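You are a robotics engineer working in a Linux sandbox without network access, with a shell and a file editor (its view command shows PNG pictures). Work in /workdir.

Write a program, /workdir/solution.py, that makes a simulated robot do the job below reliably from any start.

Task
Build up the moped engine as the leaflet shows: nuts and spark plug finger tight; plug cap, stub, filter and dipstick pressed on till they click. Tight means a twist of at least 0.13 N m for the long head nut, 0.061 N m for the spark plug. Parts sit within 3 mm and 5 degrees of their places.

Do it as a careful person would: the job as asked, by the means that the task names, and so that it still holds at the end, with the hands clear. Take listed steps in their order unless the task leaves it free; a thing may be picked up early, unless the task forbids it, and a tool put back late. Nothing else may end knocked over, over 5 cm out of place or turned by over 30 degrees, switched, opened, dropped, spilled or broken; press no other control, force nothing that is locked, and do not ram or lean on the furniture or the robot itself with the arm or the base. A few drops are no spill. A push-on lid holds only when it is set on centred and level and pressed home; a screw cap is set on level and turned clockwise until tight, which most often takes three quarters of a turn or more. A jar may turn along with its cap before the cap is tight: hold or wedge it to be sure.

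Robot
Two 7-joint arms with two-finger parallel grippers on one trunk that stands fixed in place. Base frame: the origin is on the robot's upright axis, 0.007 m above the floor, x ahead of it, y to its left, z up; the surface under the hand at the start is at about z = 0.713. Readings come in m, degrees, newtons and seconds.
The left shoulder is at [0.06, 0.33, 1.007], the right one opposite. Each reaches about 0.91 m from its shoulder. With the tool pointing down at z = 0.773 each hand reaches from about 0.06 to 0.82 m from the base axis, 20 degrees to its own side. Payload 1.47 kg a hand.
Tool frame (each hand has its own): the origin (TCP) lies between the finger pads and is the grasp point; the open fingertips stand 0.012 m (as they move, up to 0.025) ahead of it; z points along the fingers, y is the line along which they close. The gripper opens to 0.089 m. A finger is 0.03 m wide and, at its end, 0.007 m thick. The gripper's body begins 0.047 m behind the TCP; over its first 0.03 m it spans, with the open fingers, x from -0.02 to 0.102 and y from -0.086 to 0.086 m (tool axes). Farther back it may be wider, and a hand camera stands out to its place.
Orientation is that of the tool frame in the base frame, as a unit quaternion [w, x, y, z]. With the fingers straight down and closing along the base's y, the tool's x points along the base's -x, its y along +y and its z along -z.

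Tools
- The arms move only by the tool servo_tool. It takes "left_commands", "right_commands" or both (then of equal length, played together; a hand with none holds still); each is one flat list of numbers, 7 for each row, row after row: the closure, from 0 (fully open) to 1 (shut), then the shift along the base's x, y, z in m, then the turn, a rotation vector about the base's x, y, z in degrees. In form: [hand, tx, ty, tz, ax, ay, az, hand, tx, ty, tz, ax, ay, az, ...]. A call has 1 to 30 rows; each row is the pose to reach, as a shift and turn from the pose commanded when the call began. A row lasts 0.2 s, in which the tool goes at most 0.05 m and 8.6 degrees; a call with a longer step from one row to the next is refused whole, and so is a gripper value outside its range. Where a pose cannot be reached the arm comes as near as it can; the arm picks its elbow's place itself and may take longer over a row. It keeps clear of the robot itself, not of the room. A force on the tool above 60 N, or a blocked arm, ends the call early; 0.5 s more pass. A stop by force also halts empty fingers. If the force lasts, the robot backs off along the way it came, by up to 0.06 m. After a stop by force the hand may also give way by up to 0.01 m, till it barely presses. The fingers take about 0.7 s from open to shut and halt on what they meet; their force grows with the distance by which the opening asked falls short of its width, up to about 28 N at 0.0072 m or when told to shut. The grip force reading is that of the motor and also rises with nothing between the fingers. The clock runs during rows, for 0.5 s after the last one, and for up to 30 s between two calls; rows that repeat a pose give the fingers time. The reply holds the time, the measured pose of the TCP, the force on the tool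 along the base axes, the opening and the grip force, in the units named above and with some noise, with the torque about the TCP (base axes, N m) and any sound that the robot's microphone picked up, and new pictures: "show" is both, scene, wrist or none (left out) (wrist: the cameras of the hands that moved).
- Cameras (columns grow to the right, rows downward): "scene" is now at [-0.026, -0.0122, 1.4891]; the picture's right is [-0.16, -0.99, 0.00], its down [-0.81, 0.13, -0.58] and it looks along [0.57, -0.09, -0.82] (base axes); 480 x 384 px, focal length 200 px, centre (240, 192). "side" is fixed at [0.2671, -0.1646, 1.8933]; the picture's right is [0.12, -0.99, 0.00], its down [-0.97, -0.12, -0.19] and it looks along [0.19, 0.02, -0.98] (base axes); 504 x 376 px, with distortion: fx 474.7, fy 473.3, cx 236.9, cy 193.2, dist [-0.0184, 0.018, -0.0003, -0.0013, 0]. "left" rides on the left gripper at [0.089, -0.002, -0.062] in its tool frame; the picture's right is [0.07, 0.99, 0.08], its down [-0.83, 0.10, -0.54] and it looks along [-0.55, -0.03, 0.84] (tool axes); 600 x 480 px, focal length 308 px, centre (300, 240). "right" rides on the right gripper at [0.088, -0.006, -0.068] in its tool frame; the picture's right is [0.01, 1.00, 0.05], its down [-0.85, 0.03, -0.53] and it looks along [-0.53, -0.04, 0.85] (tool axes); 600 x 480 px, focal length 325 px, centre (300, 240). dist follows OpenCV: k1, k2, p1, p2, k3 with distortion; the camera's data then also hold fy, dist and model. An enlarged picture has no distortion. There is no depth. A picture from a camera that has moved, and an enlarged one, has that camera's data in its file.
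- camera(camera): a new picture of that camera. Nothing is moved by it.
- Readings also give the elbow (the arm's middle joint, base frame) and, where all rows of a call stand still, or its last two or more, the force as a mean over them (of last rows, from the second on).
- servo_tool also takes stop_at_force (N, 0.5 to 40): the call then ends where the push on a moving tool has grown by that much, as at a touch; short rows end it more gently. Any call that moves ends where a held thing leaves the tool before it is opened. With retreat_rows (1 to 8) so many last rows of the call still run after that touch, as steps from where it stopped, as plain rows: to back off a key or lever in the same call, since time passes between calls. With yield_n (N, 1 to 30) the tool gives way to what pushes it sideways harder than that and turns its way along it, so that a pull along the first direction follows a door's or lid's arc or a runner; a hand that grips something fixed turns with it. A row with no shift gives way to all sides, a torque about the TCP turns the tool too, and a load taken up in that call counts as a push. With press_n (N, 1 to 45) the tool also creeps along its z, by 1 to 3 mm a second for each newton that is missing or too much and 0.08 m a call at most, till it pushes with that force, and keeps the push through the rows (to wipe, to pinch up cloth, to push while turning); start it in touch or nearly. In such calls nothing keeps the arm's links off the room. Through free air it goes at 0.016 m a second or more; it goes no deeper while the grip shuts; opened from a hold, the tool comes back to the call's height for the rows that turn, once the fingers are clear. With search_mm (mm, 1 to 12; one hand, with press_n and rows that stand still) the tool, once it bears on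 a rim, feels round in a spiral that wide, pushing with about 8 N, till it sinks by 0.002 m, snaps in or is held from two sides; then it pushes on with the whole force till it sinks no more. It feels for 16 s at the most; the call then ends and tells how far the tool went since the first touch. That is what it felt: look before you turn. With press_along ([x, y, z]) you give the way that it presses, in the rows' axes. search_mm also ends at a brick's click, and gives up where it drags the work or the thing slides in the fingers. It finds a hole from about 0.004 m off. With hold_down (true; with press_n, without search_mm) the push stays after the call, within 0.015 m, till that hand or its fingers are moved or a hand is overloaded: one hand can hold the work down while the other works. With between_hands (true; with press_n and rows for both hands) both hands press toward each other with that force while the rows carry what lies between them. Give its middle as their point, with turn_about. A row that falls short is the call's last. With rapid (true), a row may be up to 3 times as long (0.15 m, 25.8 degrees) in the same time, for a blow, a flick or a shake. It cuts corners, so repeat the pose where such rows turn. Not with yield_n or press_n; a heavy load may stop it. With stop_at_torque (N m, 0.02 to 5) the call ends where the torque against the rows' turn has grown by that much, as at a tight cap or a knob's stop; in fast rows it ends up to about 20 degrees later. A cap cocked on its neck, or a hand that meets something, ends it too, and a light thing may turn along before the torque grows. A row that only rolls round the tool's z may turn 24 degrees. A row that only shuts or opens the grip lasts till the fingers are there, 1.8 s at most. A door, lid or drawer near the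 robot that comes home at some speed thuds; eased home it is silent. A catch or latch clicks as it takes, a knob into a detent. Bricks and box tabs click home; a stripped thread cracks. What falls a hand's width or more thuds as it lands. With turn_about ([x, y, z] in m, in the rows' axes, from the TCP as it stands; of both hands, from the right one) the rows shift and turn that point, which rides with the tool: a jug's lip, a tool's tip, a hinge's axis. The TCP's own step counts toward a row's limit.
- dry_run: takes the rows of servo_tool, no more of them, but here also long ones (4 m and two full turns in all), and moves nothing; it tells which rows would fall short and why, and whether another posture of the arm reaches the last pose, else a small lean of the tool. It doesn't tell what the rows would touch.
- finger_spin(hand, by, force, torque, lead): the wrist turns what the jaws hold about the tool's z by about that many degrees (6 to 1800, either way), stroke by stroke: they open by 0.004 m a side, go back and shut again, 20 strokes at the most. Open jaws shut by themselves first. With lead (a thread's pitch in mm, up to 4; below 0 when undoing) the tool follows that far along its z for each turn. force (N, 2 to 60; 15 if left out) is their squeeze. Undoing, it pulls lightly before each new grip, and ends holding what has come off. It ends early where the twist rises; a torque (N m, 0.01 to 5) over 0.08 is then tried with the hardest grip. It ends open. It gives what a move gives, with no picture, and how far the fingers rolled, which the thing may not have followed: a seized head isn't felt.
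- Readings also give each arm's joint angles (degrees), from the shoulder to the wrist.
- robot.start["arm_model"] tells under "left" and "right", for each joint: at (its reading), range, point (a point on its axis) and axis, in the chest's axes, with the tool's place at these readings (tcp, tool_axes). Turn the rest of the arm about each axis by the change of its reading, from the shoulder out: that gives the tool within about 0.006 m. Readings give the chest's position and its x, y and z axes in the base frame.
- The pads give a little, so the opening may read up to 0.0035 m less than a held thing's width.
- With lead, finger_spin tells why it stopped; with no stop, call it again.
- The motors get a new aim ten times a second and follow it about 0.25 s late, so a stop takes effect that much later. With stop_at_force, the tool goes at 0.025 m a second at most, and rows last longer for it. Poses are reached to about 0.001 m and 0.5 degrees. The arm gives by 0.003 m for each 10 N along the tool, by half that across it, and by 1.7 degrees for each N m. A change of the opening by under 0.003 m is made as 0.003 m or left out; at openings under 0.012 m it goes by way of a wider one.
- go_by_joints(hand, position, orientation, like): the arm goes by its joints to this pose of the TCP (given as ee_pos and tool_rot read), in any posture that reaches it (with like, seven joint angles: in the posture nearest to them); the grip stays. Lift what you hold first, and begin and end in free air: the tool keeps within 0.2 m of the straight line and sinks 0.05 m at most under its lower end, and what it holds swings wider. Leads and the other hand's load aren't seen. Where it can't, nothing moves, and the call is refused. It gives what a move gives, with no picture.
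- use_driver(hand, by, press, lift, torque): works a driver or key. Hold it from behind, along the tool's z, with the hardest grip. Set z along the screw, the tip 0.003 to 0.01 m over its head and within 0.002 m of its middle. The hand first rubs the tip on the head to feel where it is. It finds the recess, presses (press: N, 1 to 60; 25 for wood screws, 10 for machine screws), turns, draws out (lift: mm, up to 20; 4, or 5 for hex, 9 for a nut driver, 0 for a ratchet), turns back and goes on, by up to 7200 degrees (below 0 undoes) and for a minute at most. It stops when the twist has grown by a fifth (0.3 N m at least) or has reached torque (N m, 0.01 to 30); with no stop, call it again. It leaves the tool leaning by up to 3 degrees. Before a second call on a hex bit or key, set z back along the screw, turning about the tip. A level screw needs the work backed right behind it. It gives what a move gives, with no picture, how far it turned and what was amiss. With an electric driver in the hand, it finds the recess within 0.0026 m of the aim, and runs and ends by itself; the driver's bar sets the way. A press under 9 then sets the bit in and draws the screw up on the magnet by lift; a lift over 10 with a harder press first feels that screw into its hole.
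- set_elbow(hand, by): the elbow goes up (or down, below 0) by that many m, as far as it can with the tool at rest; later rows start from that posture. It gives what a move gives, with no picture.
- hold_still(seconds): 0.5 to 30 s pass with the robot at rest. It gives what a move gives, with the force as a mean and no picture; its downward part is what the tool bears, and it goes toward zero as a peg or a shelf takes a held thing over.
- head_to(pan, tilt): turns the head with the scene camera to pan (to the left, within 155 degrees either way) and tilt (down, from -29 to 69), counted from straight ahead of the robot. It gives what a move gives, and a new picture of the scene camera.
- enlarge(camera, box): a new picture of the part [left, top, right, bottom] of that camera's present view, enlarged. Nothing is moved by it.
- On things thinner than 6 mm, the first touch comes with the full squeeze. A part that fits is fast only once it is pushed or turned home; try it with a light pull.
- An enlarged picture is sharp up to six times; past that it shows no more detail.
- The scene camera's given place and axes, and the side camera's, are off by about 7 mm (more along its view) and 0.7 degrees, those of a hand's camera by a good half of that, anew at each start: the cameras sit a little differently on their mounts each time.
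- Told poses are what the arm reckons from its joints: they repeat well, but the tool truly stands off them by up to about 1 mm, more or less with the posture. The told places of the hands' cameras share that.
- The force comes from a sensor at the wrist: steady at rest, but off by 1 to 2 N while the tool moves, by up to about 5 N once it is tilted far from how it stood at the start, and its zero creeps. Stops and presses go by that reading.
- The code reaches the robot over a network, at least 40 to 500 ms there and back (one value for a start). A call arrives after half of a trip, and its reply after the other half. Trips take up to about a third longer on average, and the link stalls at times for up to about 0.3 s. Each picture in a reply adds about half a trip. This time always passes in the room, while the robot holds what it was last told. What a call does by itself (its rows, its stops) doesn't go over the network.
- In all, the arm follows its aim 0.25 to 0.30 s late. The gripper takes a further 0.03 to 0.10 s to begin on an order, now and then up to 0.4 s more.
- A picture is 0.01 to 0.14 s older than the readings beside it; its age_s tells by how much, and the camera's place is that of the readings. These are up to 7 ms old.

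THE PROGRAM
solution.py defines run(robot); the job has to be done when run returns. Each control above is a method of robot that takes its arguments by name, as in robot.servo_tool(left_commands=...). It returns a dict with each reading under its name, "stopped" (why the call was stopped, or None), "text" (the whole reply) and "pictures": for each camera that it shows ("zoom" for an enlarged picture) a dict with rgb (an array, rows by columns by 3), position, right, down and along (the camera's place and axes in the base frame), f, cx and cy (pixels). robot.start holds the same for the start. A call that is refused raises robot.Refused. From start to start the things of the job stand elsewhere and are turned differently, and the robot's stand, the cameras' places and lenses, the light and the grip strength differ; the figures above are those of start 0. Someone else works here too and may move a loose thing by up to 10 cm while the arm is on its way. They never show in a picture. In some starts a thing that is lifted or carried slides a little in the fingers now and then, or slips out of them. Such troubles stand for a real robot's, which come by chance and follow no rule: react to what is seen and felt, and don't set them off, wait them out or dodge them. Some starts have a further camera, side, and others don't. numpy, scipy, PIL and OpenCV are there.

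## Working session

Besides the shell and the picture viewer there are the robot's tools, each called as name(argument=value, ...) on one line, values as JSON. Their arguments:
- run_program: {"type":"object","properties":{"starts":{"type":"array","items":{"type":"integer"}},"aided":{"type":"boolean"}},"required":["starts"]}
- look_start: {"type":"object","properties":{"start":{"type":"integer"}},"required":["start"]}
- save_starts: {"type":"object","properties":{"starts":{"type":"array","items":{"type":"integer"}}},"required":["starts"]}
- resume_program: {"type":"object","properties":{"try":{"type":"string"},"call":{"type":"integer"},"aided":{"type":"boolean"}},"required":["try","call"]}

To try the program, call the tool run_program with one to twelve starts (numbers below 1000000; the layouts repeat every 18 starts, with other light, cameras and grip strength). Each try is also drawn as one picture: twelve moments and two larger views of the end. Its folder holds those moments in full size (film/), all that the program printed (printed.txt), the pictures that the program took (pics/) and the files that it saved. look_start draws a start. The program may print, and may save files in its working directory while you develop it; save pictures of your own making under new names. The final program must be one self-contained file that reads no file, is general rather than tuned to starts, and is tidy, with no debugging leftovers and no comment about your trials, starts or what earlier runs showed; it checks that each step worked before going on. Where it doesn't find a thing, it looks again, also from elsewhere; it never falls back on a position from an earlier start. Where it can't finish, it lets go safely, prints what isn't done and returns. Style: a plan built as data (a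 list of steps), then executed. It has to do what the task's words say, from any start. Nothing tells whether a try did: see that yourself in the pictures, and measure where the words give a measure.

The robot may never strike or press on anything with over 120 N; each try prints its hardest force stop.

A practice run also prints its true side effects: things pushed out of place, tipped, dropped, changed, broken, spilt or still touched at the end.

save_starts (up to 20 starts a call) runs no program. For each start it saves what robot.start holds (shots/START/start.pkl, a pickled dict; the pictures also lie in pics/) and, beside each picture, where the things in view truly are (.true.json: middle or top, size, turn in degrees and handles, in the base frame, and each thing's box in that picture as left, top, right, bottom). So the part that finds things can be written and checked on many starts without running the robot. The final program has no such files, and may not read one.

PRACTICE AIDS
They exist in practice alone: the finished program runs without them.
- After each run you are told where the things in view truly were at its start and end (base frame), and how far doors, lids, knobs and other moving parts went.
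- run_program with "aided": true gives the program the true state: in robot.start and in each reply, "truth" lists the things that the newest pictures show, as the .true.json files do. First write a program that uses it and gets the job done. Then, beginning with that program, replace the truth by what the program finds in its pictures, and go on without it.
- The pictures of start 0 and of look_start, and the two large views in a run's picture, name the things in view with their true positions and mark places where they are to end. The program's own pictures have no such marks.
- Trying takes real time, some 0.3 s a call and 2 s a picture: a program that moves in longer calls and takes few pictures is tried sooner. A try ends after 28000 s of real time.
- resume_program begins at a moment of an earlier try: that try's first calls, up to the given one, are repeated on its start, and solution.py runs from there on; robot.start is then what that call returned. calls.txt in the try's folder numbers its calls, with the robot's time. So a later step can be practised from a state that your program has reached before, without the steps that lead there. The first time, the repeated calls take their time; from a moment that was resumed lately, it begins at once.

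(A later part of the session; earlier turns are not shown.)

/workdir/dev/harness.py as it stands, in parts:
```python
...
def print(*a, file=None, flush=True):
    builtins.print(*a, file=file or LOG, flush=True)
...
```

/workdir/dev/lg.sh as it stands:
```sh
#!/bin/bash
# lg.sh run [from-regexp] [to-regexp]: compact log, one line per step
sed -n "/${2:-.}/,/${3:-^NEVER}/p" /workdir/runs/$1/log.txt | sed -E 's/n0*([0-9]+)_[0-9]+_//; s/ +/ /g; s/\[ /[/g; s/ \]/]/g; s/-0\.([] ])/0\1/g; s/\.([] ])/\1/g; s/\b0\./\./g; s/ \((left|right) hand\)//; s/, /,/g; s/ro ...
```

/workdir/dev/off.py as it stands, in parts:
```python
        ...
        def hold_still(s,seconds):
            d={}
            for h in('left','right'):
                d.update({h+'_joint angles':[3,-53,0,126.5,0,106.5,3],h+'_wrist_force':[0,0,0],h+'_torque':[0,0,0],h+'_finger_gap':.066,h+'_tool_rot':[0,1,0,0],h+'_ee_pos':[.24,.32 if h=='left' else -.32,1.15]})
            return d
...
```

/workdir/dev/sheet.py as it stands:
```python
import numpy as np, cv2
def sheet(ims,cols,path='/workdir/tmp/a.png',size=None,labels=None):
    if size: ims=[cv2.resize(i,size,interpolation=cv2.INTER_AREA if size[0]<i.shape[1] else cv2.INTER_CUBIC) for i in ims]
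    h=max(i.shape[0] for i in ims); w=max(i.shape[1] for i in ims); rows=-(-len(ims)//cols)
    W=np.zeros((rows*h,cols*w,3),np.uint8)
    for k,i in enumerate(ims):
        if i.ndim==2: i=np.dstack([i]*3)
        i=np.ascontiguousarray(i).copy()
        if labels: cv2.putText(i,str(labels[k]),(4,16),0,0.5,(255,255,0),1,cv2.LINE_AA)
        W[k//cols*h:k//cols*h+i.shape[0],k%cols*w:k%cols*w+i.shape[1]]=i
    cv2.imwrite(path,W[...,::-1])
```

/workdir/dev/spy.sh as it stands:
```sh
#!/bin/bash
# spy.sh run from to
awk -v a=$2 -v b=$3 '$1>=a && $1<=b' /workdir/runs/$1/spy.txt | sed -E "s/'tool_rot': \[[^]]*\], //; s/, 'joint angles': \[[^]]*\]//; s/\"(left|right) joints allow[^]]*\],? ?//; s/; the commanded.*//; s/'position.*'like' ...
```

```bash
cd /workdir && dev/spy.sh 035_start75 104 111 330; echo; dev/spy.sh 035_start76 100 104 330; echo; dev/spy.sh 035_start81 251 255 330; echo; for r in runs/03[0-2]_* runs/02[5-9]_*; do [ -f $r/log.txt ] && echo -n "${r##*/}:$(grep -c 'slipped out' $r/log.txt) "; done
```

```text
104 256.2 enlarge camera: left box: [99.66 40.59 473.26 339.46] ->  1.61 times; it has an f cx and cy of its own: 
105 258.6 stop_at_force: 15 left: ([0.2126 -0.0001 0.0003 -0.0297 0.077 0.0498 -0.0655] 6) -> ee_pos: [0.4396 0.4853 0.8167] F: [0.4 0.2 -0.1] torque: [-0.03 0.05 0.0] gap: 0.07 gf: 0.0 
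106 260.6 stop_at_force: 4 left: ([0.2126 -0.0002 0.0001 -0.027 0.077 0.0497 -0.046] 6) -> ee_pos: [0.4386 0.4855 0.7896] F: [0.0 0.4 0.0] torque: [-0.05 0.01 0.0] gap: 0.07 gf: 0.0 
107 261.8 stop_at_force: 3 left: ([0.2126 0.0002 0.0 -0.003 -0.1267 0.0273 -0.046] 2) -> ee_pos: [0.4387 0.4853 0.7867] F: [0.3 0.4 0.0] torque: [-0.05 0.04 0.0] gap: 0.07 gf: 0.1 
108 263.0 left: ([0.4494 0.0 0.0 0.0 -0.0 -0.0 0.0] 1) -> ee_pos: [0.4386 0.4853 0.787] F: [-0.5 1.7 0.2] mean force: [0.18 0.99 0.22] torque: [-0.21 0.0 -0.01] gap: 0.0609 gf: 28.1 
109 264.8 stop_at_force: 20 left: ([0.4494 -0.0002 -0.0001 0.0302 -0.1915 -0.0581 -0.0537] 7) -> ee_pos: [0.4387 0.4849 0.812] F: [-0.1 0.2 -0.2] torque: [-0.02 0.0 -0.01] gap: 0.0486 gf: 0.2 stopped: stopped in row 6 (left hand): the held thing left the tool
110 266.0 hold_still seconds: 0.5 -> ee_pos: [0.2399 -0.32 1.1501] F: [-0.9 -0.6 -0.1] mean force: [-0.85 -0.51 -0.24] torque: [0.09 -0.14 0.01] gap: 0.0655 gf: 0.0 
111 267.7 go_by_joints hand: left : [-20.471 -7.22 0.0 140.426 0.003 46.801 39.506] -> ee_pos: [0.4294 0.4677 0.8792] F: [0.2 0.1 -0.2] torque: [-0.03 0.04 0.0] gap: 0.0486 gf: 0.0 

100 248.4 stop_at_force: 4 left: ([0.2648 0.0002 -0.0001 -0.027 0.0232 -0.0396 0.0311] 6) -> ee_pos: [0.4595 0.0634 0.7908] F: [0.2 -0.2 0.5] torque: [0.03 0.04 0.0] gap: 0.0651 gf: 0.1 
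101 249.6 stop_at_force: 3 left: ([0.2648 0.0 0.0001 -0.003 0.0627 -0.0164 0.0311] 2) -> ee_pos: [0.4599 0.0639 0.7878] F: [0.1 -0.3 0.1] torque: [0.05 0.02 0.0] gap: 0.0651 gf: 0.1 
102 251.0 left: ([0.5015 0.0 0.0 0.0 0.0 0.0 0.0] 1) -> ee_pos: [0.4596 0.0639 0.7878] F: [0.9 -0.7 0.3] mean force: [-0.18 -0.29 0.63] torque: [0.01 0.07 0.01] gap: 0.0559 gf: 28.1 
103 253.3 stop_at_force: 20 left: ([0.5015 -0.0001 0.0001 0.03 0.1277 0.027 0.1205] 7) -> ee_pos: [0.4596 0.0639 0.8177] F: [0.2 0.1 0.1] torque: [-0.02 0.05 -0.01] gap: 0.044 gf: 0.0 stopped: stopped in row 7 (left hand): the held thing left the tool
104 254.7 hold_still seconds: 0.5 -> ee_pos: [0.2404 -0.3198 1.15] F: [-0.1 -0.6 0.0] mean force: [-0.12 -0.66 0.22] torque: [0.09 -0.02 0.01] gap: 0.0599 gf: 0.1 

251 523.3 stop_at_force: 4 left: ([0.2228 0.0088 0.0057 -0.0251 0.051 -0.0113 0.1037] 6) -> ee_pos: [0.7519 0.4554 0.7593] F: [0.5 -0.2 0.4] torque: [0.02 0.08 0.01] gap: 0.0688 gf: 0.1 
252 524.4 stop_at_force: 3 left: ([0.2228 -0.0001 -0.0002 -0.003 0.051 -0.0113 0.1037] 2) -> ee_pos: [0.7515 0.4542 0.7559] F: [0.6 -0.3 0.4] torque: [0.02 0.1 0.02] gap: 0.0688 gf: 0.1 
253 525.5 left: ([0.4595 0.0 0.0 0.0 0.0 0.0 0.0] 1) -> ee_pos: [0.7515 0.4542 0.756] F: [1.2 0.3 0.1] mean force: [0.51 0.0 0.55] torque: [0.05 0.01 0.01] gap: 0.06 gf: 28.8 
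254 527.9 stop_at_force: 20 left: ([0.4595 -0.0 -0.0002 0.0299 0.1299 0.0144 0.1324] 6) -> ee_pos: [0.7515 0.4547 0.7864] F: [0.7 0.1 0.5] torque: [-0.03 0.12 0.0] gap: 0.048 gf: 0.0 stopped: stopped in row 6 (left hand): the held thing left the tool
255 529.1 hold_still seconds: 0.5 -> ee_pos: [0.24 -0.3202 1.1503] F: [-0.5 0.1 0.0] mean force: [-0.56 0.02 0.01] torque: [-0.01 -0.07 -0.02] gap: 0.0883 gf: 0.1 

030_start59:0 031_start41:0 032_start59:0 032_start64:0 025_start21:0 025_start24:1 025_start25:0 025_start29:1 025_start31:0 025_start34:0 026_start38:0 026_start44:1 027_start36:0 027_start37:0 027_start39:0 027_start40:0 027_start41:0 027_start45:0 027_start46:0 027_start48:0 027_start49:0 028_start41:0 029_start54:0 029_start55:0 029_start57:0 029_start58:1 029_start59:0 029_start63:0 029_start64:0 029_start66:0 029_start67:0 
```

```bash
cd /workdir && cat > solution.py <<'E'
def run(robot):
    def show(r): print(r['stopped'], r['left_finger_gap'], r['left_grasp_force'], r['left_wrist_force'], r['left_ee_pos'], r.get('heard'))
    show(robot.servo_tool(left_commands=[1,0,0,0,0,0,0]))
    rows=[]
    for k in range(1,8): rows+=[1,0,0,0.03*k/7,0,0,0]
    show(robot.servo_tool(left_commands=rows, stop_at_force=20))
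    show(robot.servo_tool(left_commands=rows, stop_at_force=20))
    show(robot.hold_still(seconds=1))
E
```

```text
(no output)
```

resume_program(try="035_start75", call=107)

```text
start 75: the program ran to its end; ended at 270 s after 4 calls; force stops 0; side effects: none; picture: runs/036_start75/film.png
truly, at the start (base frame, m): base gasket middle [0.286, 0.458, 0.73], turned 93.0 degrees; finned cylinder barrel middle [0.439, 0.486, 0.748], turned 66.0 degrees; copper head gasket middle [0.31, 0.35, 0.73], turned -78.0 degrees; cylinder head middle [0.549, 0.489, 0.731], turned -174.0 degrees; thick washer middle [0.354, -0.109, 0.733], turned 106.0 degrees; thick washer middle [0.358, -0.155, 0.733], turned -90.0 degrees; thick washer middle [0.365, -0.201, 0.733], turned -71.0 degrees; thick washer middle [0.369, -0.248, 0.733], turned 78.0 degrees; long head nut middle [0.599, 0.207, 0.721], turned 38.0 degrees; long head nut middle [0.744, -0.059, 0.721], turned 135.0 degrees; long head nut middle [0.34, 0.037, 0.721], turned -45.0 degrees; long head nut middle [0.295, 0.246, 0.721], turned -44.0 degrees; spark plug middle [0.259, -0.035, 0.723], turned -126.0 degrees; spark plug cap middle [0.523, -0.012, 0.725], turned -153.0 degrees; intake stub middle [0.629, -0.073, 0.729], turned 24.0 degrees; air filter middle [0.569, 0.077, 0.738], turned -65.0 degrees
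truly, at the end (base frame, m): base gasket middle [0.468, 0.226, 0.817], turned -88.0 degrees; finned cylinder barrel middle [0.439, 0.486, 0.748], turned 65.0 degrees; copper head gasket middle [0.31, 0.35, 0.73], turned -78.0 degrees; cylinder head middle [0.549, 0.489, 0.731], turned -174.0 degrees; thick washer middle [0.354, -0.109, 0.733], turned 106.0 degrees; thick washer middle [0.358, -0.155, 0.733], turned -90.0 degrees; thick washer middle [0.365, -0.201, 0.733], turned -71.0 degrees; thick washer middle [0.369, -0.248, 0.733], turned 78.0 degrees; long head nut middle [0.599, 0.207, 0.721], turned 38.0 degrees; long head nut middle [0.744, -0.059, 0.721], turned 135.0 degrees; long head nut middle [0.34, 0.037, 0.721], turned -45.0 degrees; long head nut middle [0.295, 0.246, 0.721], turned -44.0 degrees; spark plug middle [0.259, -0.035, 0.723], turned -126.0 degrees; spark plug cap middle [0.523, -0.012, 0.725], turned -153.0 degrees; intake stub middle [0.629, -0.073, 0.729], turned 24.0 degrees; air filter middle [0.569, 0.077, 0.738], turned -65.0 degrees
None 0.0609 28.2 [-0.7, -0.4, -0.3] [0.4392, 0.4851, 0.7869] None
stopped in row 6 (left hand): the held thing left the tool; the commanded pose is now the measured one 0.0 22.9 [0.3, 0.4, -0.5] [0.4391, 0.4848, 0.8105] None
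None 0.0 22.6 [0.1, 0.2, -0.3] [0.4397, 0.4844, 0.841] None
None 0.0 22.7 [0.1, 0.2, -0.2] [0.4396, 0.4844, 0.8407] None
```

```bash
cd /workdir && dev/lg.sh 035_start75 "STEP 14" | cut -c1-5200
```

```text
STEP 14 intake stub call 765 t 2202.5 real 2856;locate .84 [-1.3 -.6 0];plan ((.21),'right',10,10);hover .81;gripped 35.5 [.2 .3 .2];[778] the held thing left the tool;!intake stub slipped out.;[780] stopped: the held thing left the tool;locate .01 [8.1 1.2 0];again .02 [14.2 -8.6 12.3];lies 133.6 10.4;leads [((.45),([.674,-.08 ,.725])),((.22),([.644,.13 ,.725])),((.2),([.402,-.14 ,.725]))];locate .27 [.9 .7 0];again .34 [1 .4 2.5];lies 134.6 3.7;locate .17 [0 8.1 0];again .18 [-8.8 -3.5 1.5];lies 88.3 1.0;locate .07 [2 -6.8 0];again .11 [6.3 -7.1 .8];lies 54.2 .6;leads [((.46),([.673,-.081,.725])),((.24),([.641,.132,.725])),((.18),([.228,.357,.725]))];locate .23 [-.7 -.7 0];again .54 [0 -1.4 -.8];lies 134.5 .4;plan None;aside 90 0 .26 right 20;hover .52;gripped 35.5 [-.2 -.3 .3];grip .70 [0 0 0] [-.2 5.1 -.1];grip .62 [.1 -.4 0] [0 .1 0];[881] F;locate .51 [-.7 3.8 0];again .49 [-.5 3.4 -.2];lies 92.5 -.5;plan None;aside 90 0 .18 left 10;hover .50;gripped 35.5 [-.1 0 .4];grip .46 [-.2 0 .9] [0 .8 0];grip .43 [-.1 -.5 .5] [-.2 0 -.1];[902] F;locate .58 [.9 1.2 0];again .75 [1.1 1.1 .2];lies 91.8 -.0;plan None;aside 90 0 .05 right 0;hover .37;!intake stub has been moved.;locate .70 [-.1 -.2 0];again .76 [-.3 -.2 .4];lies 91.7 .4;plan None;aside 90 0 .05 right 0;hover .32;!intake stub has been moved.;locate .63 [-1 -1 0];again .62 [-.6 -1.1 .7];lies 93.3 .6;plan None;aside 90 0 .18 right 10;hover .62;gripped 35.5 [-.1 0 .1];grip .72 [-.2 .6 .5] [.1 .9 -.3];[942] stopped: the held thing left the tool;!intake stub slipped out.;locate .06 [-8.8 3.5 0];again .09 [-6.9 -.9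 1.5];lies 93.0 1.3;leads [((.56),([.497,-.095,.716])),((.07),([.634,.151,.716])),((.06),([.278,-.411,.716]))];locate .47 [-1.1 -1.5 0];again .78 [-1.1 -1.5 .3];lies 179.0 .1;plan None;aside 90 0 .59 right 54;hover .45;gripped 35.9 [0 -.3 0];grip .78 [.1 .1 .8] [-.6 2 -.7];grip .80 [.5 .7 .6] [-.3 0 -.2];[983] F;locate .56 [.8 -.2 0];again .59 [.6 -.5 -.6];lies 91.7 -.8;plan None;aside 90 0 .17 right 10;hover .53;gripped 35.5 [0 -.6 .2];grip .66 [-.6 .4 .8] [0 -.1 -.3];grip .66 [-.1 .2 .3] [0 0 -.1];[1006] F;locate .59 [.7 1.4 0];again .41 [.6 1.3 .6];lies 90.9 .5;leads [((.45),([.604,-.045,.725])),((.14),([.331,-.431,.725])),((.1),([.469,-.077,.725]))];locate .11 [-2.8 -4.4 0];again .53 [-.9 -1.6 .5];lies 91.0 .0;plan None;aside 90 0 .25 right 10;hover .32;!intake stub has been moved.;locate .60 [-1 -1.5 0];again .65 [-1.3 -1.7 .4];lies 92.9 .2;plan None;aside 90 0 .12 right 0;hover .61;gripped 35.5 [0 -.2 .1];grip .74 [-.6 .2 1] [-.1 1.1 -.2];grip .74 [-.2 0 .3] [-.3 -.1 -.1];[1052] F;locate .45 [.6 -.5 0];again .39 [-.6 .5 -3.9];lies 91.6 -4.1;leads [((.6),([.525,-.061,.734])),((.23),([.404,-.094,.725])),((.2),([.467,-.092,.725]))];locate .60 [-1.1 -1.1 0];again .59 [-1.2 -1.1 .6];lies 90.7 .5;plan None;aside 90 0 .11 right 0;hover .44;gripped 35.5 [-.1 -.2 -.4];grip .74 [-.1 .1 .6] [0 -1.4 -.1];grip .75 [0 -.3 0] [0 0 0];[1091] F;locate .40 [2.6 .6 0];again .54 [1.5 .6 -1.1];lies 92.4 -1.3;plan None;aside 90 0 .09 right 10;hover .60;gripped 35.5 [.7 -.5 0];grip .70 [-.3 .4 .8] [-.1 .1 -.3];grip .77 [.1 -.2 -.2] [-.1 .1 -.2];[1111] F;locate .62 [1.2 .7 0];again .69 [.9 .7 .2];lies 92.0 -.0;plan None;aside 90 0 .23 left 10;hover .37;!intake stub has been moved.;locate .52 [.4 -.7 0];again .59 [.1 -.7 -.2];lies 93.1 -.2;plan None;aside 90 0 .03 right 0;hover .57;gripped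 35.5 [0 -.1 0];grip .74 [-.4 .1 .8] [.1 1.2 .1];grip .74 [.3 -.4 -.1] [-.1 0 -.1];[1142] F;locate .61 [0 -.3 0];again .57 [-.4 -.6 -.3];lies 91.9 -.5;plan None;aside 90 0 .12 right 0;hover .63;gripped 35.5 [-.7 -.2 .1];grip .73 [-.5 .1 .2] [-.1 0 0];grip .84 [-.2 -.2 0] [0 -.4 0];[1165] F;locate .61 [-.2 -1.8 0];again .57 [.3 -1.1 3.3];lies 93.1 3.1;plan None;aside 90 0 .17 right 10;hover .33;!intake stub has been moved.;locate .63 [.9 1.2 0];again .64 [1 .9 -3.4];lies 92.6 -.3;plan None;aside 90 0 .11 right 0;hover .49;gripped 35.5 [.3 .4 .2];grip .45 [-.8 .1 1] [0 .8 .3];grip .46 [-.1 .3 .2] [.1 .1 .2];[1196] F;locate .56 [1.3 -1.4 0];again .69 [.9 -1 -.6];lies 91.8 -.7;plan None;aside 90 0 .04 right 0;hover .51;gripped 35.5 [.5 .1 .1];grip .47 [-1.1 .3 .9] [0 1.5 .5];grip .43 [-.3 -.3 .5] [0 .3 0];[1216] F;locate .51 [.6 -1.4 0];again .58 [-.1 -1.1 -.7];lies 92.7 -1.0;plan None;aside 90 0 .1 right 0;hover .57;gripped 35.5 [.3 .4 .1];grip .67 [-.1 .1 1.1] [-.3 .7 .2];grip .76 [.1 .4 .2] [-.2 0 0];[1238] F;locate .59 [2.2 -.3 0];again .48 [.1 -.9 0];lies 92.0 -.1;plan None;aside 90 0 .12 right 0;hover .64;gripped 35.5 [.5 .2 .3];grip .75 [-.4 0 .6] [-.2 -.1 0];grip .74 [-2.8 -.1 .3] [-.4 -1.4 0];[1260] F;!intake stub cannot be taken to its seat.;locate .70 [-.9 -.4 0];again .63 [-1.4 -.5 .1];lies 92.6 -.1;plan None;aside 90 0 .07 left 0;hover .50;gripped 35.5 [0 .3 .3];grip .46 [-.7 -.1 .6] [.1 1.2 -.1];grip .49 [-.1 .3 0] [.2 -.1 0];[1281] F;locate .59 [.4 1.2 0];again .53 [.2 .9 .2];lies 91.8 .0;plan None;aside 90 0 .15 right 0;hover .39;gripped 35.5 [-.4 -.5 .1];grip .49 [-.3 .1 1] [0 1.9 -.1];grip .46 [-.3 0 -.2] [.1 -.1 .1];[1302] F;locate .63 [2.1 1.5 0];again .57 [1.6 1.2 -3.1];lies 92.2 -3.3;plan None;aside 90 0 .16 left 10;hover .54;gripped 35.5 [-.1 .3 .3];grip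 .62
```

```bash
cd /workdir && cat src/35_fitting.py; sed -n 292,304p src/90_job.py; cat dev/show.py tmp/q6.py
```

```text
# ---------------------------------------------------------------- fitting shapes to pictures

Fit = namedtuple("Fit", "pose score growth")


def outline(shape, T, view, count, screens=()):
    """Points of a shape's edges that a view shows: in the base frame, in pixels, and the edges' normals there."""
    points, directions = shape.contour(apply(inv(T), view.eye), count)
    points, directions = apply(T, points), directions @ T[:3, :3].T
    seen = view.sees(points, screens)
    points, pixels = points[seen], view.project(points[seen])
    along = unit(view.project(points + 0.1 * MM * directions[seen]) - pixels)
    return points, pixels, along[:, ::-1] * (1, -1)


def nearest_edges(view, pixels, normals, reach):
    """How far along each normal the picture has an edge (pixels), and how clear that edge is (0 to 1)."""
    step = max(0.6, reach / 12)
    offsets = np.arange(-np.ceil(reach / step) - 2, np.ceil(reach / step) + 3) * step
    across = pixels[:, None] + offsets[:, None] * normals[:, None]
    aside = np.linspace(-3, 3, 5)[:, None, None, None] * (normals[:, None, ::-1] * (1, -1))
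    profile = sample(view.smooth, across + aside).mean(0)
    slope = norm(profile[:, 2:] - profile[:, :-2], axis=2) / (2 * step)
    before, here, after = slope[:, :-2], slope[:, 1:-1], slope[:, 2:]
    clarity = here ** 2 / (here ** 2 + view.grain ** 2)
    merit = clarity * here ** 0.4 * np.exp(-1.5 * (offsets[2:-2] / reach) ** 2) * ((here >= before) & (here > after))
    best = np.arange(len(pixels)), merit.argmax(1)
    vertex = (after - before)[best] / np.maximum(2 * (2 * here - before - after)[best], 1e-9)
    return offsets[2:-2][best[1]] + step * vertex.clip(-1, 1), clarity[best] * (merit[best] > 0)


def doubled(normals):
    return np.c_[normals[:, 0] ** 2 - normals[:, 1] ** 2, 2 * normals[:, 0] * normals[:, 1]]


def agreement(view, pixels, normals):
    """For each point, how well the picture's edges run the way that the normals ask (-1 to 1)."""
    return np.sum(sample(view.edges, pixels) * doubled(normals), 1)


def likeness(shape, T, views, screens=(), count=300):
    """The share of a shape's edges that the views bear out; little counts if most of it is hidden."""
    values = np.concatenate([agreement(v, *outline(shape, T, v, count, screens)[1:]) for v in views])
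    return values.sum() / max(len(values), 50 * len(views))


def refine(shape, T, views, slack, reach=2.5 * MM, screens=(), axes=np.eye(3), growth=0.0, count=300):
    """Moves a shape onto the pictures' edges. Slack is how far it may shift (mm) and turn (degrees) by the axes."""
    spread = np.r_[np.multiply(slack[:3], MM), np.radians(slack[3:]), growth]
    moved, size = np.zeros(7), 1.0
    for window in np.r_[reach, np.geomspace(reach, 0.45 * MM, 6), 0.45 * MM]:
        centre, rows, misses = apply(T, shape.middle), [np.eye(7)], [-moved]
        for view in views:
            points, pixels, normals = outline(shape, T, view, count, screens)
            if len(points) < 3:
                continue
            span = max(window / view.pixel_size(centre), 1.8)
            miss, clarity = nearest_edges(view, pixels, normals, span)
            motions = [*axes.T[:, None], *np.cross(axes.T[:, None], points - centre), points - T[:3, 3]]
            rates = np.array([np.sum((view.project(points + 1e-5 * m) - pixels) * normals, 1) / 1e-5 for m in motions])
            noise = np.hypot(0.8, 0.25 * MM / view.pixel_size(centre))
            weight = np.sqrt(clarity / (1 + (3 * miss / span) ** 2)) / noise
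            rows.append(rates.T * spread * weight[:, None])
            misses.append(miss * weight)
        step = np.linalg.lstsq(np.concatenate(rows), np.concatenate(misses), rcond=None)[0]
        moved += step
        step = step * spread
        size *= 1 + step[6]
        change = pose(Rotation.from_rotvec(axes @ step[3:6]).as_matrix(), axes @ step[:3])
        T = about(centre, change) @ T @ pose(np.eye(3) * (1 + step[6]))
    return Fit(pose(T[:3, :3] / size, T[:3, 3]), likeness(shape, T, views, screens, max(count, 300)), size)


def search(shape, poses, offsets, views, blur, screens=(), count=90):
    """Tries each pose at each offset; returns the poses at their best offsets as fits, the likeliest first."""
    scores, counted = np.zeros((len(poses), len(offsets))), np.zeros(len(poses))
    for view in views:
        field = view.blurred_edges(np.clip(round(2 * np.log2(blur / view.pixel_size(poses[0][:3, 3]))) / 2, -1, 5))
        lens = view.lens
        moves = (offsets @ lens).T.astype(np.float32)
        for k, T in enumerate(poses):
            points, _, normals = outline(shape, T, view, count, screens)
            if len(points):
                u, v, w = (m[:, None] + p for m, p in zip(moves, ((points - view.eye) @ lens).T.astype(np.float32)))
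                found = cv2.remap(field, u / w, v / w, cv2.INTER_NEAREST).reshape(len(offsets), -1)
                scores[k] += found @ doubled(normals).ravel().astype(np.float32)
                counted[k] += len(points)
    scores /= np.maximum(counted, 0.2 * count * len(views))[:, None]
    return [Fit(shift(offsets[scores[k].argmax()]) @ poses[k], scores[k].max(), 1) for k in np.argsort(-scores.max(1))]


def grid(reach, step, axes=(X, Y)):
    line = np.arange(-round(reach / step), round(reach / step) + 1) * step
    return np.array(list(itertools.product(line, repeat=len(axes)))) @ np.array(axes)


    def makeshift_holds(self, part, hold):
        """Holds at the part's middle, from all sides, that will do to get it out of a corner."""
        for skew in (0, 90, 30, -30, 60, -60):
            hold = hold._replace(heights=[part.shape.middle[2] / self.bench.size], lean=55, skew=skew)
            closing = next(self.grasps(part, hold))[0][:3, 1]
            width = np.ptp(apply(part.pose, part.shape.corners) @ closing)
            if width + OPENING < FULL_GAP:
                yield hold._replace(width=width / self.bench.size)

    def handy_places(self, part, step, seats):
        """Bare places on the table from which the part, resting as it does, is easy to take to its seat."""
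        gap, places = step.hold.width * self.bench.size + OPENING, self.bench.free_places(part, part.pose)
        grasps = [family[0] for family in self.grasps(part, step.hold)]
"""show.py cols width files..."""
import sys,cv2; sys.path.insert(0,'/workdir/dev')
from sheet import sheet
c,w=int(sys.argv[1]),int(sys.argv[2]); F=sys.argv[3:]
sheet([cv2.imread(f)[...,::-1] for f in F],c,size=(w,w*4//5),labels=[f.split('start')[-1][:-4] for f in F])
exec(open('/workdir/dev/sv.py').read())
def load_note(f):
    d=pickle.load(open(f,'rb')); d['V']=[View(v,v['camera'],[Thing(finger_shape(round(v['gap'],4)),v['tool'])]) for v in d['views']]; return d
for run in RUNS:
    job=None; pos=[]; neg=[]
    for f in sorted(glob.glob(f'/workdir/runs/{run}/n*after.pkl')):
        d=load_note(f)
        if d['kind']!='washer': continue
        job=job or off_job(run,0); b=job.bench; b.engine.pose=d['engine']; b.mounted=[Thing(b.shape(KINDS[n]),T,KINDS[n]) for n,T in d['mounted']]; view=d['V'][0]; sh=b.shape(WASHER)
        for k in range(len(b.mounted),8):
            seat=job.seat(PLAN[k]); heights = np.arange(-4, 16.5, 0.5)[:, None, None] * b.size * Z
            offsets = heights + grid(1.2 * MM, 0.4 * MM, [unit(np.cross(seat[:3, 3] - view.eye, Z))])
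            fit = search(sh, [seat], offsets.reshape(-1, 3), [view], 0.6 * MM, b.fixtures, 200)[0]
            fit = refine(sh, fit.pose, [view], (0.1, 0.1, 2, 0.5, 0.5, 3), 1.5 * MM, b.fixtures)
            face=apply(fit.pose,b.size*np.r_[disc(6,4,24),disc(7.7,2,24)]); face=face[view.sees(face,b.fixtures+[Thing(sh,fit.pose)])]
            if not len(face): continue
            t=b.tones(view,sample(view.smooth,view.project(face)))
            (pos if k==len(b.mounted) else neg).append((round(fit.score*100),round(100*b.by_colour(WASHER,fit,[view],b.fixtures).score/fit.score),round(100*tinted(t,62).mean())))
    if pos: print(run[-2:],str(pos).replace(' ',''),'neg',np.max(neg,0),flush=True)
```

```bash
cd /workdir && ls runs/035_start75/*.jpg | sed 's/.*\///' | awk -F_ '$1>="n0770" && $1<="n0960"' | tr '\n' ' '; python dev/show.py 4 400 $(ls runs/035_start75/n0{77,80,81,86,87,90,91,92}*{hover,locate}.jpg 2>/dev/null| sort | head -12)
```

```text
n0773_173_hover.jpg n0786_174_locate.jpg n0789_175_again.jpg n0804_176_locate.jpg n0808_177_again.jpg n0811_178_locate.jpg n0815_179_again.jpg n0818_180_locate.jpg n0821_181_again.jpg n0864_182_locate.jpg n0867_183_again.jpg n0871_184_hover.jpg n0877_185_grip.jpg n0880_186_grip.jpg n0886_187_locate.jpg n0889_188_again.jpg n0893_189_hover.jpg n0899_190_grip.jpg n0901_191_grip.jpg n0908_192_locate.jpg n0911_193_again.jpg n0914_194_hover.jpg n0917_195_locate.jpg n0920_196_again.jpg n0923_197_hover.jpg n0927_198_locate.jpg n0930_199_again.jpg n0935_200_hover.jpg n0941_201_grip.jpg n0946_202_locate.jpg n0950_203_again.jpg 
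```

View /workdir/tmp/a.png

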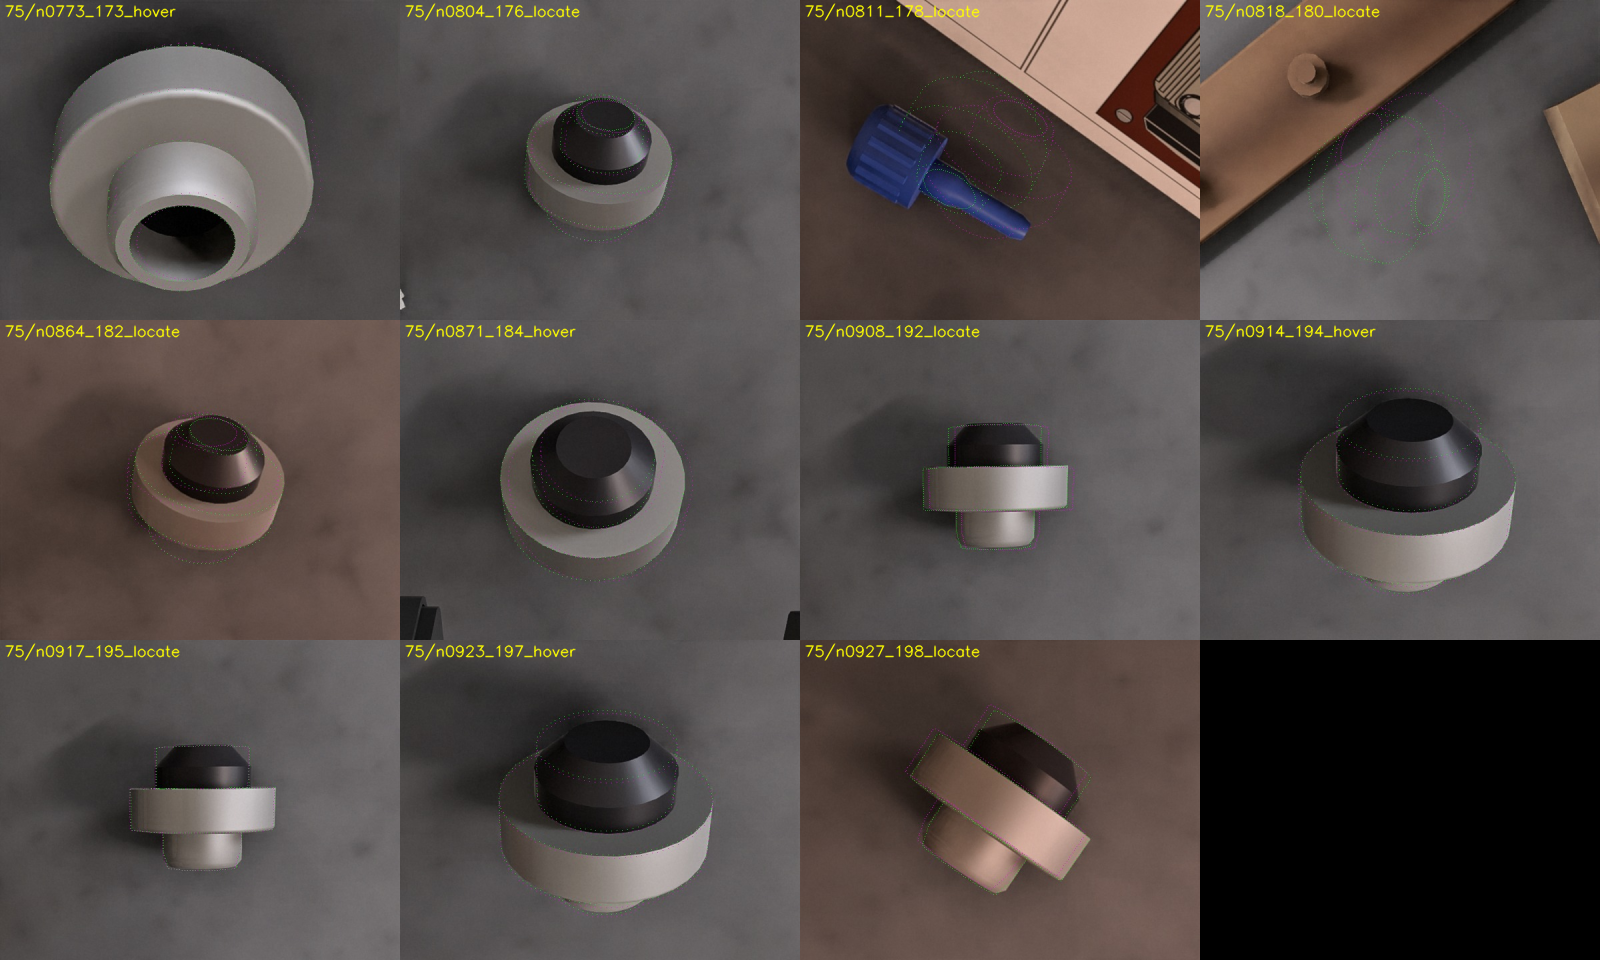

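```bash
cd /workdir && dev/lg.sh 035_start73 "STEP 11" | cut -c1-2300; echo; dev/lg.sh 035_start81 "STEP 13" | cut -c1-1300; echo;  dev/lg.sh 035_start84 "STEP 0" | cut -c1-1800
```

```text
STEP 11 head nut call 441 t 1304.8 real 1363;locate .86 [-.2 -.5 0];plan ((1.08),'left',42,48);hover .84;[451] F;!fingers did not get the head nut.;locate .85 [.7 -.2 0];again .82 [.8 -.1 -.5];lies 90.0 -.5;plan ((1.09),'left',42,48);hover .83;[467] F;[468] F;!left arm stopped in the force on the tool changed by as much as was asked; the commanded pose now lies on the row's line,as far along as the tool got.;locate .86 [.4 .2 0];again .81 [.4 .2 -.6];lies 89.8 -.6;plan ((1.1),'left',42,48);hover .85;[483] F;!fingers did not get the head nut.;locate .84 [.3 .2 0];again .82 [.3 .2 .2];lies 89.8 .2;plan ((1.09),'left',42,48);hover .85;[499] F;!fingers did not get the head nut.;locate .83 [.8 -.2 0];again .81 [.9 -.2 .1];lies 90.6 .1;plan ((1.13),'left',42,49);hover .83;[516] F;gripped 14.9 [-.2 -.3 -.3];grip .76 [.7 .4 .2] [-.1 .6 -.5];engine .57 [.2 .6 -.4];[526] F;low -3.5 felt [.2 .1 11.8];grip .61 [-.5 .2 0] [.2 1.4 -.3];[528] SANK | went: [-.0008,.0031,-.007];searched [-.7 2.4 5.6];engine .71 [-.4 .9 -.1];after .59 [-.4 -.1 6.7] .1;[537] 1130.0;[538] 1080.0;[539] TIGHT | 131.0;spun [0 -.2 -6.6];engine .66 [.6 -.1 .2];after .69 [0 0 .5] .5;
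STEP 12 spark plug call 542 t 1674.3 real 1706;locate .75 [.2 -.2 0];plan ((1.87),'right',20,75);aside 95 0 .28 left 0;hover .62;[553] F;gripped 12.0 [.2 -.5 -.7];grip .59 [-1.6 -.1 3] [.1 -.3 .1];grip .60 [.1 -.2 -.5] [0 -.1 .2];[561] F;locate .75 [-.5 -.9 0];plan ((.99),'left',54,41);hover .69;[572] F;gripped 12.0 [.5 .3 -1.2];grip .72 [.4 .5 1.2] [-.8 -3.2 .7];engine .60 [-.7 -.2 -.3];[582] F;low -2.5 felt [-1 -.4 4.5];grip .78 [-.6 0 .8] [-.2 0 .1];engine .65 [.1 0 -.2];after .55 [.4 0 4.9] .1;[592] 1000.0;[593] TIGHT | 411.0;spun [.2 .3 -6.2];engine .65 [.4 .4 .5];after .51 [.1 -.1 -1] .1;
STEP 13 plug cap call 596 t 1875.9 real 2014;locate .97 [-.4 0 0];plan ((2.04),'left',20,70);aside 90 0 .19 left 10;hover .77;gripped 20.3 [.4 .5 .6];grip .64 [-.3 .1 .3] [0 -.1 0];grip .78 [-.1 0 .1] [0 -.1 -.1];[612] F;locate .97 [-1.3 -2.1 0];plan ((.81),'left',54,36);hover .95;[623] F;gripped 20.1 [.1 -.4 -.8];grip .76 [-.3 0 -.3] [-.3 -.3 .3];engine .59 [-.3 1.4 -.1];[633] F;low -3.5 felt [.4 -.4 .5];grip .77 [.1 0 .1] [0 -.4 0];engine .69 [.5 .4 .5];after .88 [-.1 .3 .3] .3;[642] F;touched [-.1 -.3 -.5];pressed 15 [.2 -.7 -.7] [0 1 13];pressed 30 [.3 -1 -.6] [-2 2 28];[645] heard: snap;pressed 45 [-.3 -.7 -1.9] [-2 3 42];sunk 1.1;engine .70 [.4 .3 .4];after .88 [0 0 -.5] .4;
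STEP 14 intake stub call 648 t 1977.3 real 2155;locate .85 [-.8 .5 0];plan ((.16),'right',10,10);hover .79;gripped 35.4 [-.4 0 0];grip .59 [.1 -.7 -.2] [0 -.5 .1];engine .59 [.2 -.3 -.6];[670] F;low -2.0 felt [0 .1 4.6];grip .67 [.2 .1 -.1] [.3 .4 0];[672] heard: snap;pushed [-.1 0 0];engine .86 [-.5 .4 .1];after .76 [0 -.1 -1.1] .3;[679] F;touched [.1 .2 .3];pressed 15 [0 .2 .3] [-2 -2 13];pressed 30 [0 .3 .2] [-2 -3 28];pressed 45 [-.2 .2 .1] [-2 -3 43];[683] F;pressed more [.4 -.1 .4] [-1 -1 3];sunk -.1;!there is no room for a hand.;engine .86 [-.2 -.6 -.1];after .81 [0 .1 .2] .2;[690] F;touched [.3 .5 -.3];pressed 15 [.2 .5 -.4] [-2 -2 13];pressed 30 [-.1 .4 -.5] [-2 -3 27];pressed 45 [-.2 .4 -.6] [-2 -3 43];[694] F;pressed more [.5 .3 -.3] [0 -2 4];sunk .0;!there is no room for a hand.;engine .88 [.4 .5 .1];after .78 [0 -.1 -1.3] .3;[703] F;touched [-.1 .3 .7];pressed 15 [-.1 .2 .7] [-1 2 13];pressed 30 [-.2 .2 .6] [-2 3 28];pressed 45 [-.2 .2 .5] [-2 3 43];[707] F;pressed more [.9 .4 .7] [1 1 3];sunk .0;!there is no room for a hand.;engine .84 [-.4 -.7 -.2];after .82 [0 .1 .2] .2;[716] F;touched [-.2 .5 -.4];pressed 15 [-.2 .6 -.5] [-2 -3 14];pressed 30 [-.3 .5 -.6] [-3 -3 28];pressed 45 [-.4 .5 -.7] [-3 -3 43];[720] F;pressed more [.5 .1 -.4] [0 -1 2];sunk .0;!there is no room for a hand.;locate .83 [.7 0 0];again .80 [.7 .4 -1.2];lies .4 82.2;plan ((.1),'right',10,10);hover .74;gripped 35.4 [.2 .2 .2];[741] heard: pop;grip .60 [.9 0 3.7] [-.1 -.3 0];engine .74 [-.2 -.8 -.6];[748] F | heard: snap;low -3.5 felt [-.1 .4 .3];grip .72 [-.4 -.1 .4] [0 -.2 0];engine .87 [-.2 .2 .2];after .77 [0 -.1 -1] .2;[756] F;touched [.1 0 .3];pressed 15 [0 -.1 .3] [-1 -3 13];pressed 30 [-.3 -.2 .2] [-2 -3 28];pressed 45 [-.3 -.1 .1] [-2 -3 43];[760] F;pressed more [.5 -.4 .4] [0 -2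 4];sunk -.1;!there is no room for a hand.;engine .86 [-.3 -.7 0];after .81 [0 .1 .1] .2;[767] F;touched [.4 -.2 -.6];pressed 15 [.4 -.2 -.7] [-1 -3 13];pressed 30 [.3 -.3 -.8] [-2 -4 28];pressed 45 [.2 -.2 -.9] [-2 -4 43];[771] F;pressed more [.8 -.4 -.6] [0 -2 3];sunk .1;!there is no room for a hand.;engine .87 [.1 .3 .1];after .77 [0 -.1 -1.2] .2;[780] F;touched [-.4 0 .6];pressed 15 [-.4 -.1 .6] [-2 3 13];pressed 30 [-.6 0 .5] [-2 3 27];pressed 45 [-.6 -.1 .4] [-3 3 42];[784] F;pressed more


STEP 13 plug cap call 1008 t 2597.6 real 2960;locate .96 [0 .4 0];plan ((2.09),'right',0,90);aside 90 0 .2 right 0;hover .94;[1018] F;gripped 20.0 [.3 -.2 -.2];grip .86 [-.3 .2 .3] [0 .2 .1];grip .85 [.3 -.1 -.1] [.1 .2 .1];[1026] F;locate .94 [3 1.1 0];plan ((.96),'right',54,36);hover .91;gripped 20.0 [.5 .1 -.1];grip .91 [-2.3 .2 -1.9] [0 3.6 -.1];engine .47 [-.6 -.7 -1.1];low -1.5 felt [1 .2 .6];grip .90 [.4 .1 -.2] [0 .6 -.1];!there is no room for a hand.;!there is no room for a hand.;!there is no room for a hand.;!there is no room for a hand.;locate .54 [2.5 .2 0];again .53 [.3 .2 3.4];lies .3 228.5;plan ((.28),'right',20,20);hover .81;gripped 20.3 [.1 -.1 -.3];grip .80 [-.6 .2 .1] [.2 .1 0];engine .54 [1.5 -.4 -.5];[1073] F;low -3.5 felt [0 .4 .9];grip .78 [.3 0 0] [-.2 -.5 0];!there is no room for a hand.;!there is no room for a hand.;!there is no room for a hand.;!there is no room for a hand.;locate .66 [.5 .1 0];again .76 [.5 0 .8];lies .3 228.8;plan ((.2),'right',20,20);hover .79;gripped 20.3 [.9 0 0];grip .81 [-.5 .4 .3] [.4 -.3 .2];engine .54 [1.5 -.1 -.5];[1096] F;low -3.5 felt [.2 .3 8];grip .82 [0 0 -.3] [-.1 0 0];[1098] SANK | went: [-.0003,-.0004,-.0078];searched [-.2 -.3 .9];!there is no room for a hand.;!there is no room for a hand.;!there is no room for a hand


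STEP 0 base gasket call 49 t 105.6 real 382;locate .97 [-.3 .2 0];plan ((.49),'left',10,10);hover .95;gripped 58.0 [-.6 -.1 -.1];[63] go_by_joints REFUSED;[63] go_by_joints REFUSED;[65] go_by_joints REFUSED;grip .88 [.2 .2 -.3] [-.3 -.5 .1];engine .83 [.2 .6 -.3];low 42.0 felt [-.5 .2 41.9];grip .78 [-.2 -.1 -.3] [0 .2 -.1];engine .59 [-.6 1.1 -1.2];engine .64 [-.8 1.5 -1];[84] F;shoved 12 [.6 -.7 15.6];shoved 20 [.5 -.7 -.2];eased [-.5 -.3 .1];engine .70 [-.7 1.5 -1];after .00 [.5 -.1 1] .6;!base gasket is not on its seat.;engine .63 [-.8 1.2 -1.2];engine .67 [-.6 1.6 -1.1];[99] F;eased [.2 -.1 .2];engine .70 [-.6 1.4 -1];after .00 [.5 -.1 1] .6;!base gasket is not on its seat.;engine .62 [-.8 1.1 -1.2];engine .68 [-.7 1.4 -1.3];[112] F;eased [.6 -.4 .7];engine .70 [-.6 1.4 -1];after .00 [.5 -.1 1] .6;!base gasket is not on its seat.;engine .76 [1.2 -1.1 -.3];after .00 [0 0 -3.9] .1;!base gasket is not on its seat.;locate .29 [4.8 -1.2 0];again .33 [-.1 -1.8 -10.7];lies 6.1 120.0;leads [((.0),([.366,.379,.732])),((.0),([.387,.297,.732])),((.0),([.492,-.177,.732]))];leads [((.0),([.524,-.307,.732])),((.0),([.379,.319,.732])),((.0),([.373,.359,.732]))];!no base gasket is to be seen.;leads [((.0),([.392,.249,.732])),((.0),([.348,-.034,.732])),((.0),([.443,-.147,.732]))];leads [((.0),([.391,.248,.732])),((.0),([.37 ,-.077,.732])),((.0),([.44 ,-.258,.732]))];!no base gasket is to be seen.;leads [((.0),([.444,-.146,.732])),((.0),([.51 ,-.298,.732])),((.0),([.37 ,.359,.732]))];leads [((.0),([.524,-.308,.732])),((.0),([.279,-.054,.732])),((.0),([.367,.377,.732]))];!no base gasket is to be seen.;leads [((.0),([.443,-.147,.732])),((.0),([.363,.388,.732])),((.0),([.274,-.033,.732]))];leads [((.0),([.28 ,-.051,.732])),((.0),([.367,.373,.732])),((.0),([.378,.317,.732]))];!no base g
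```

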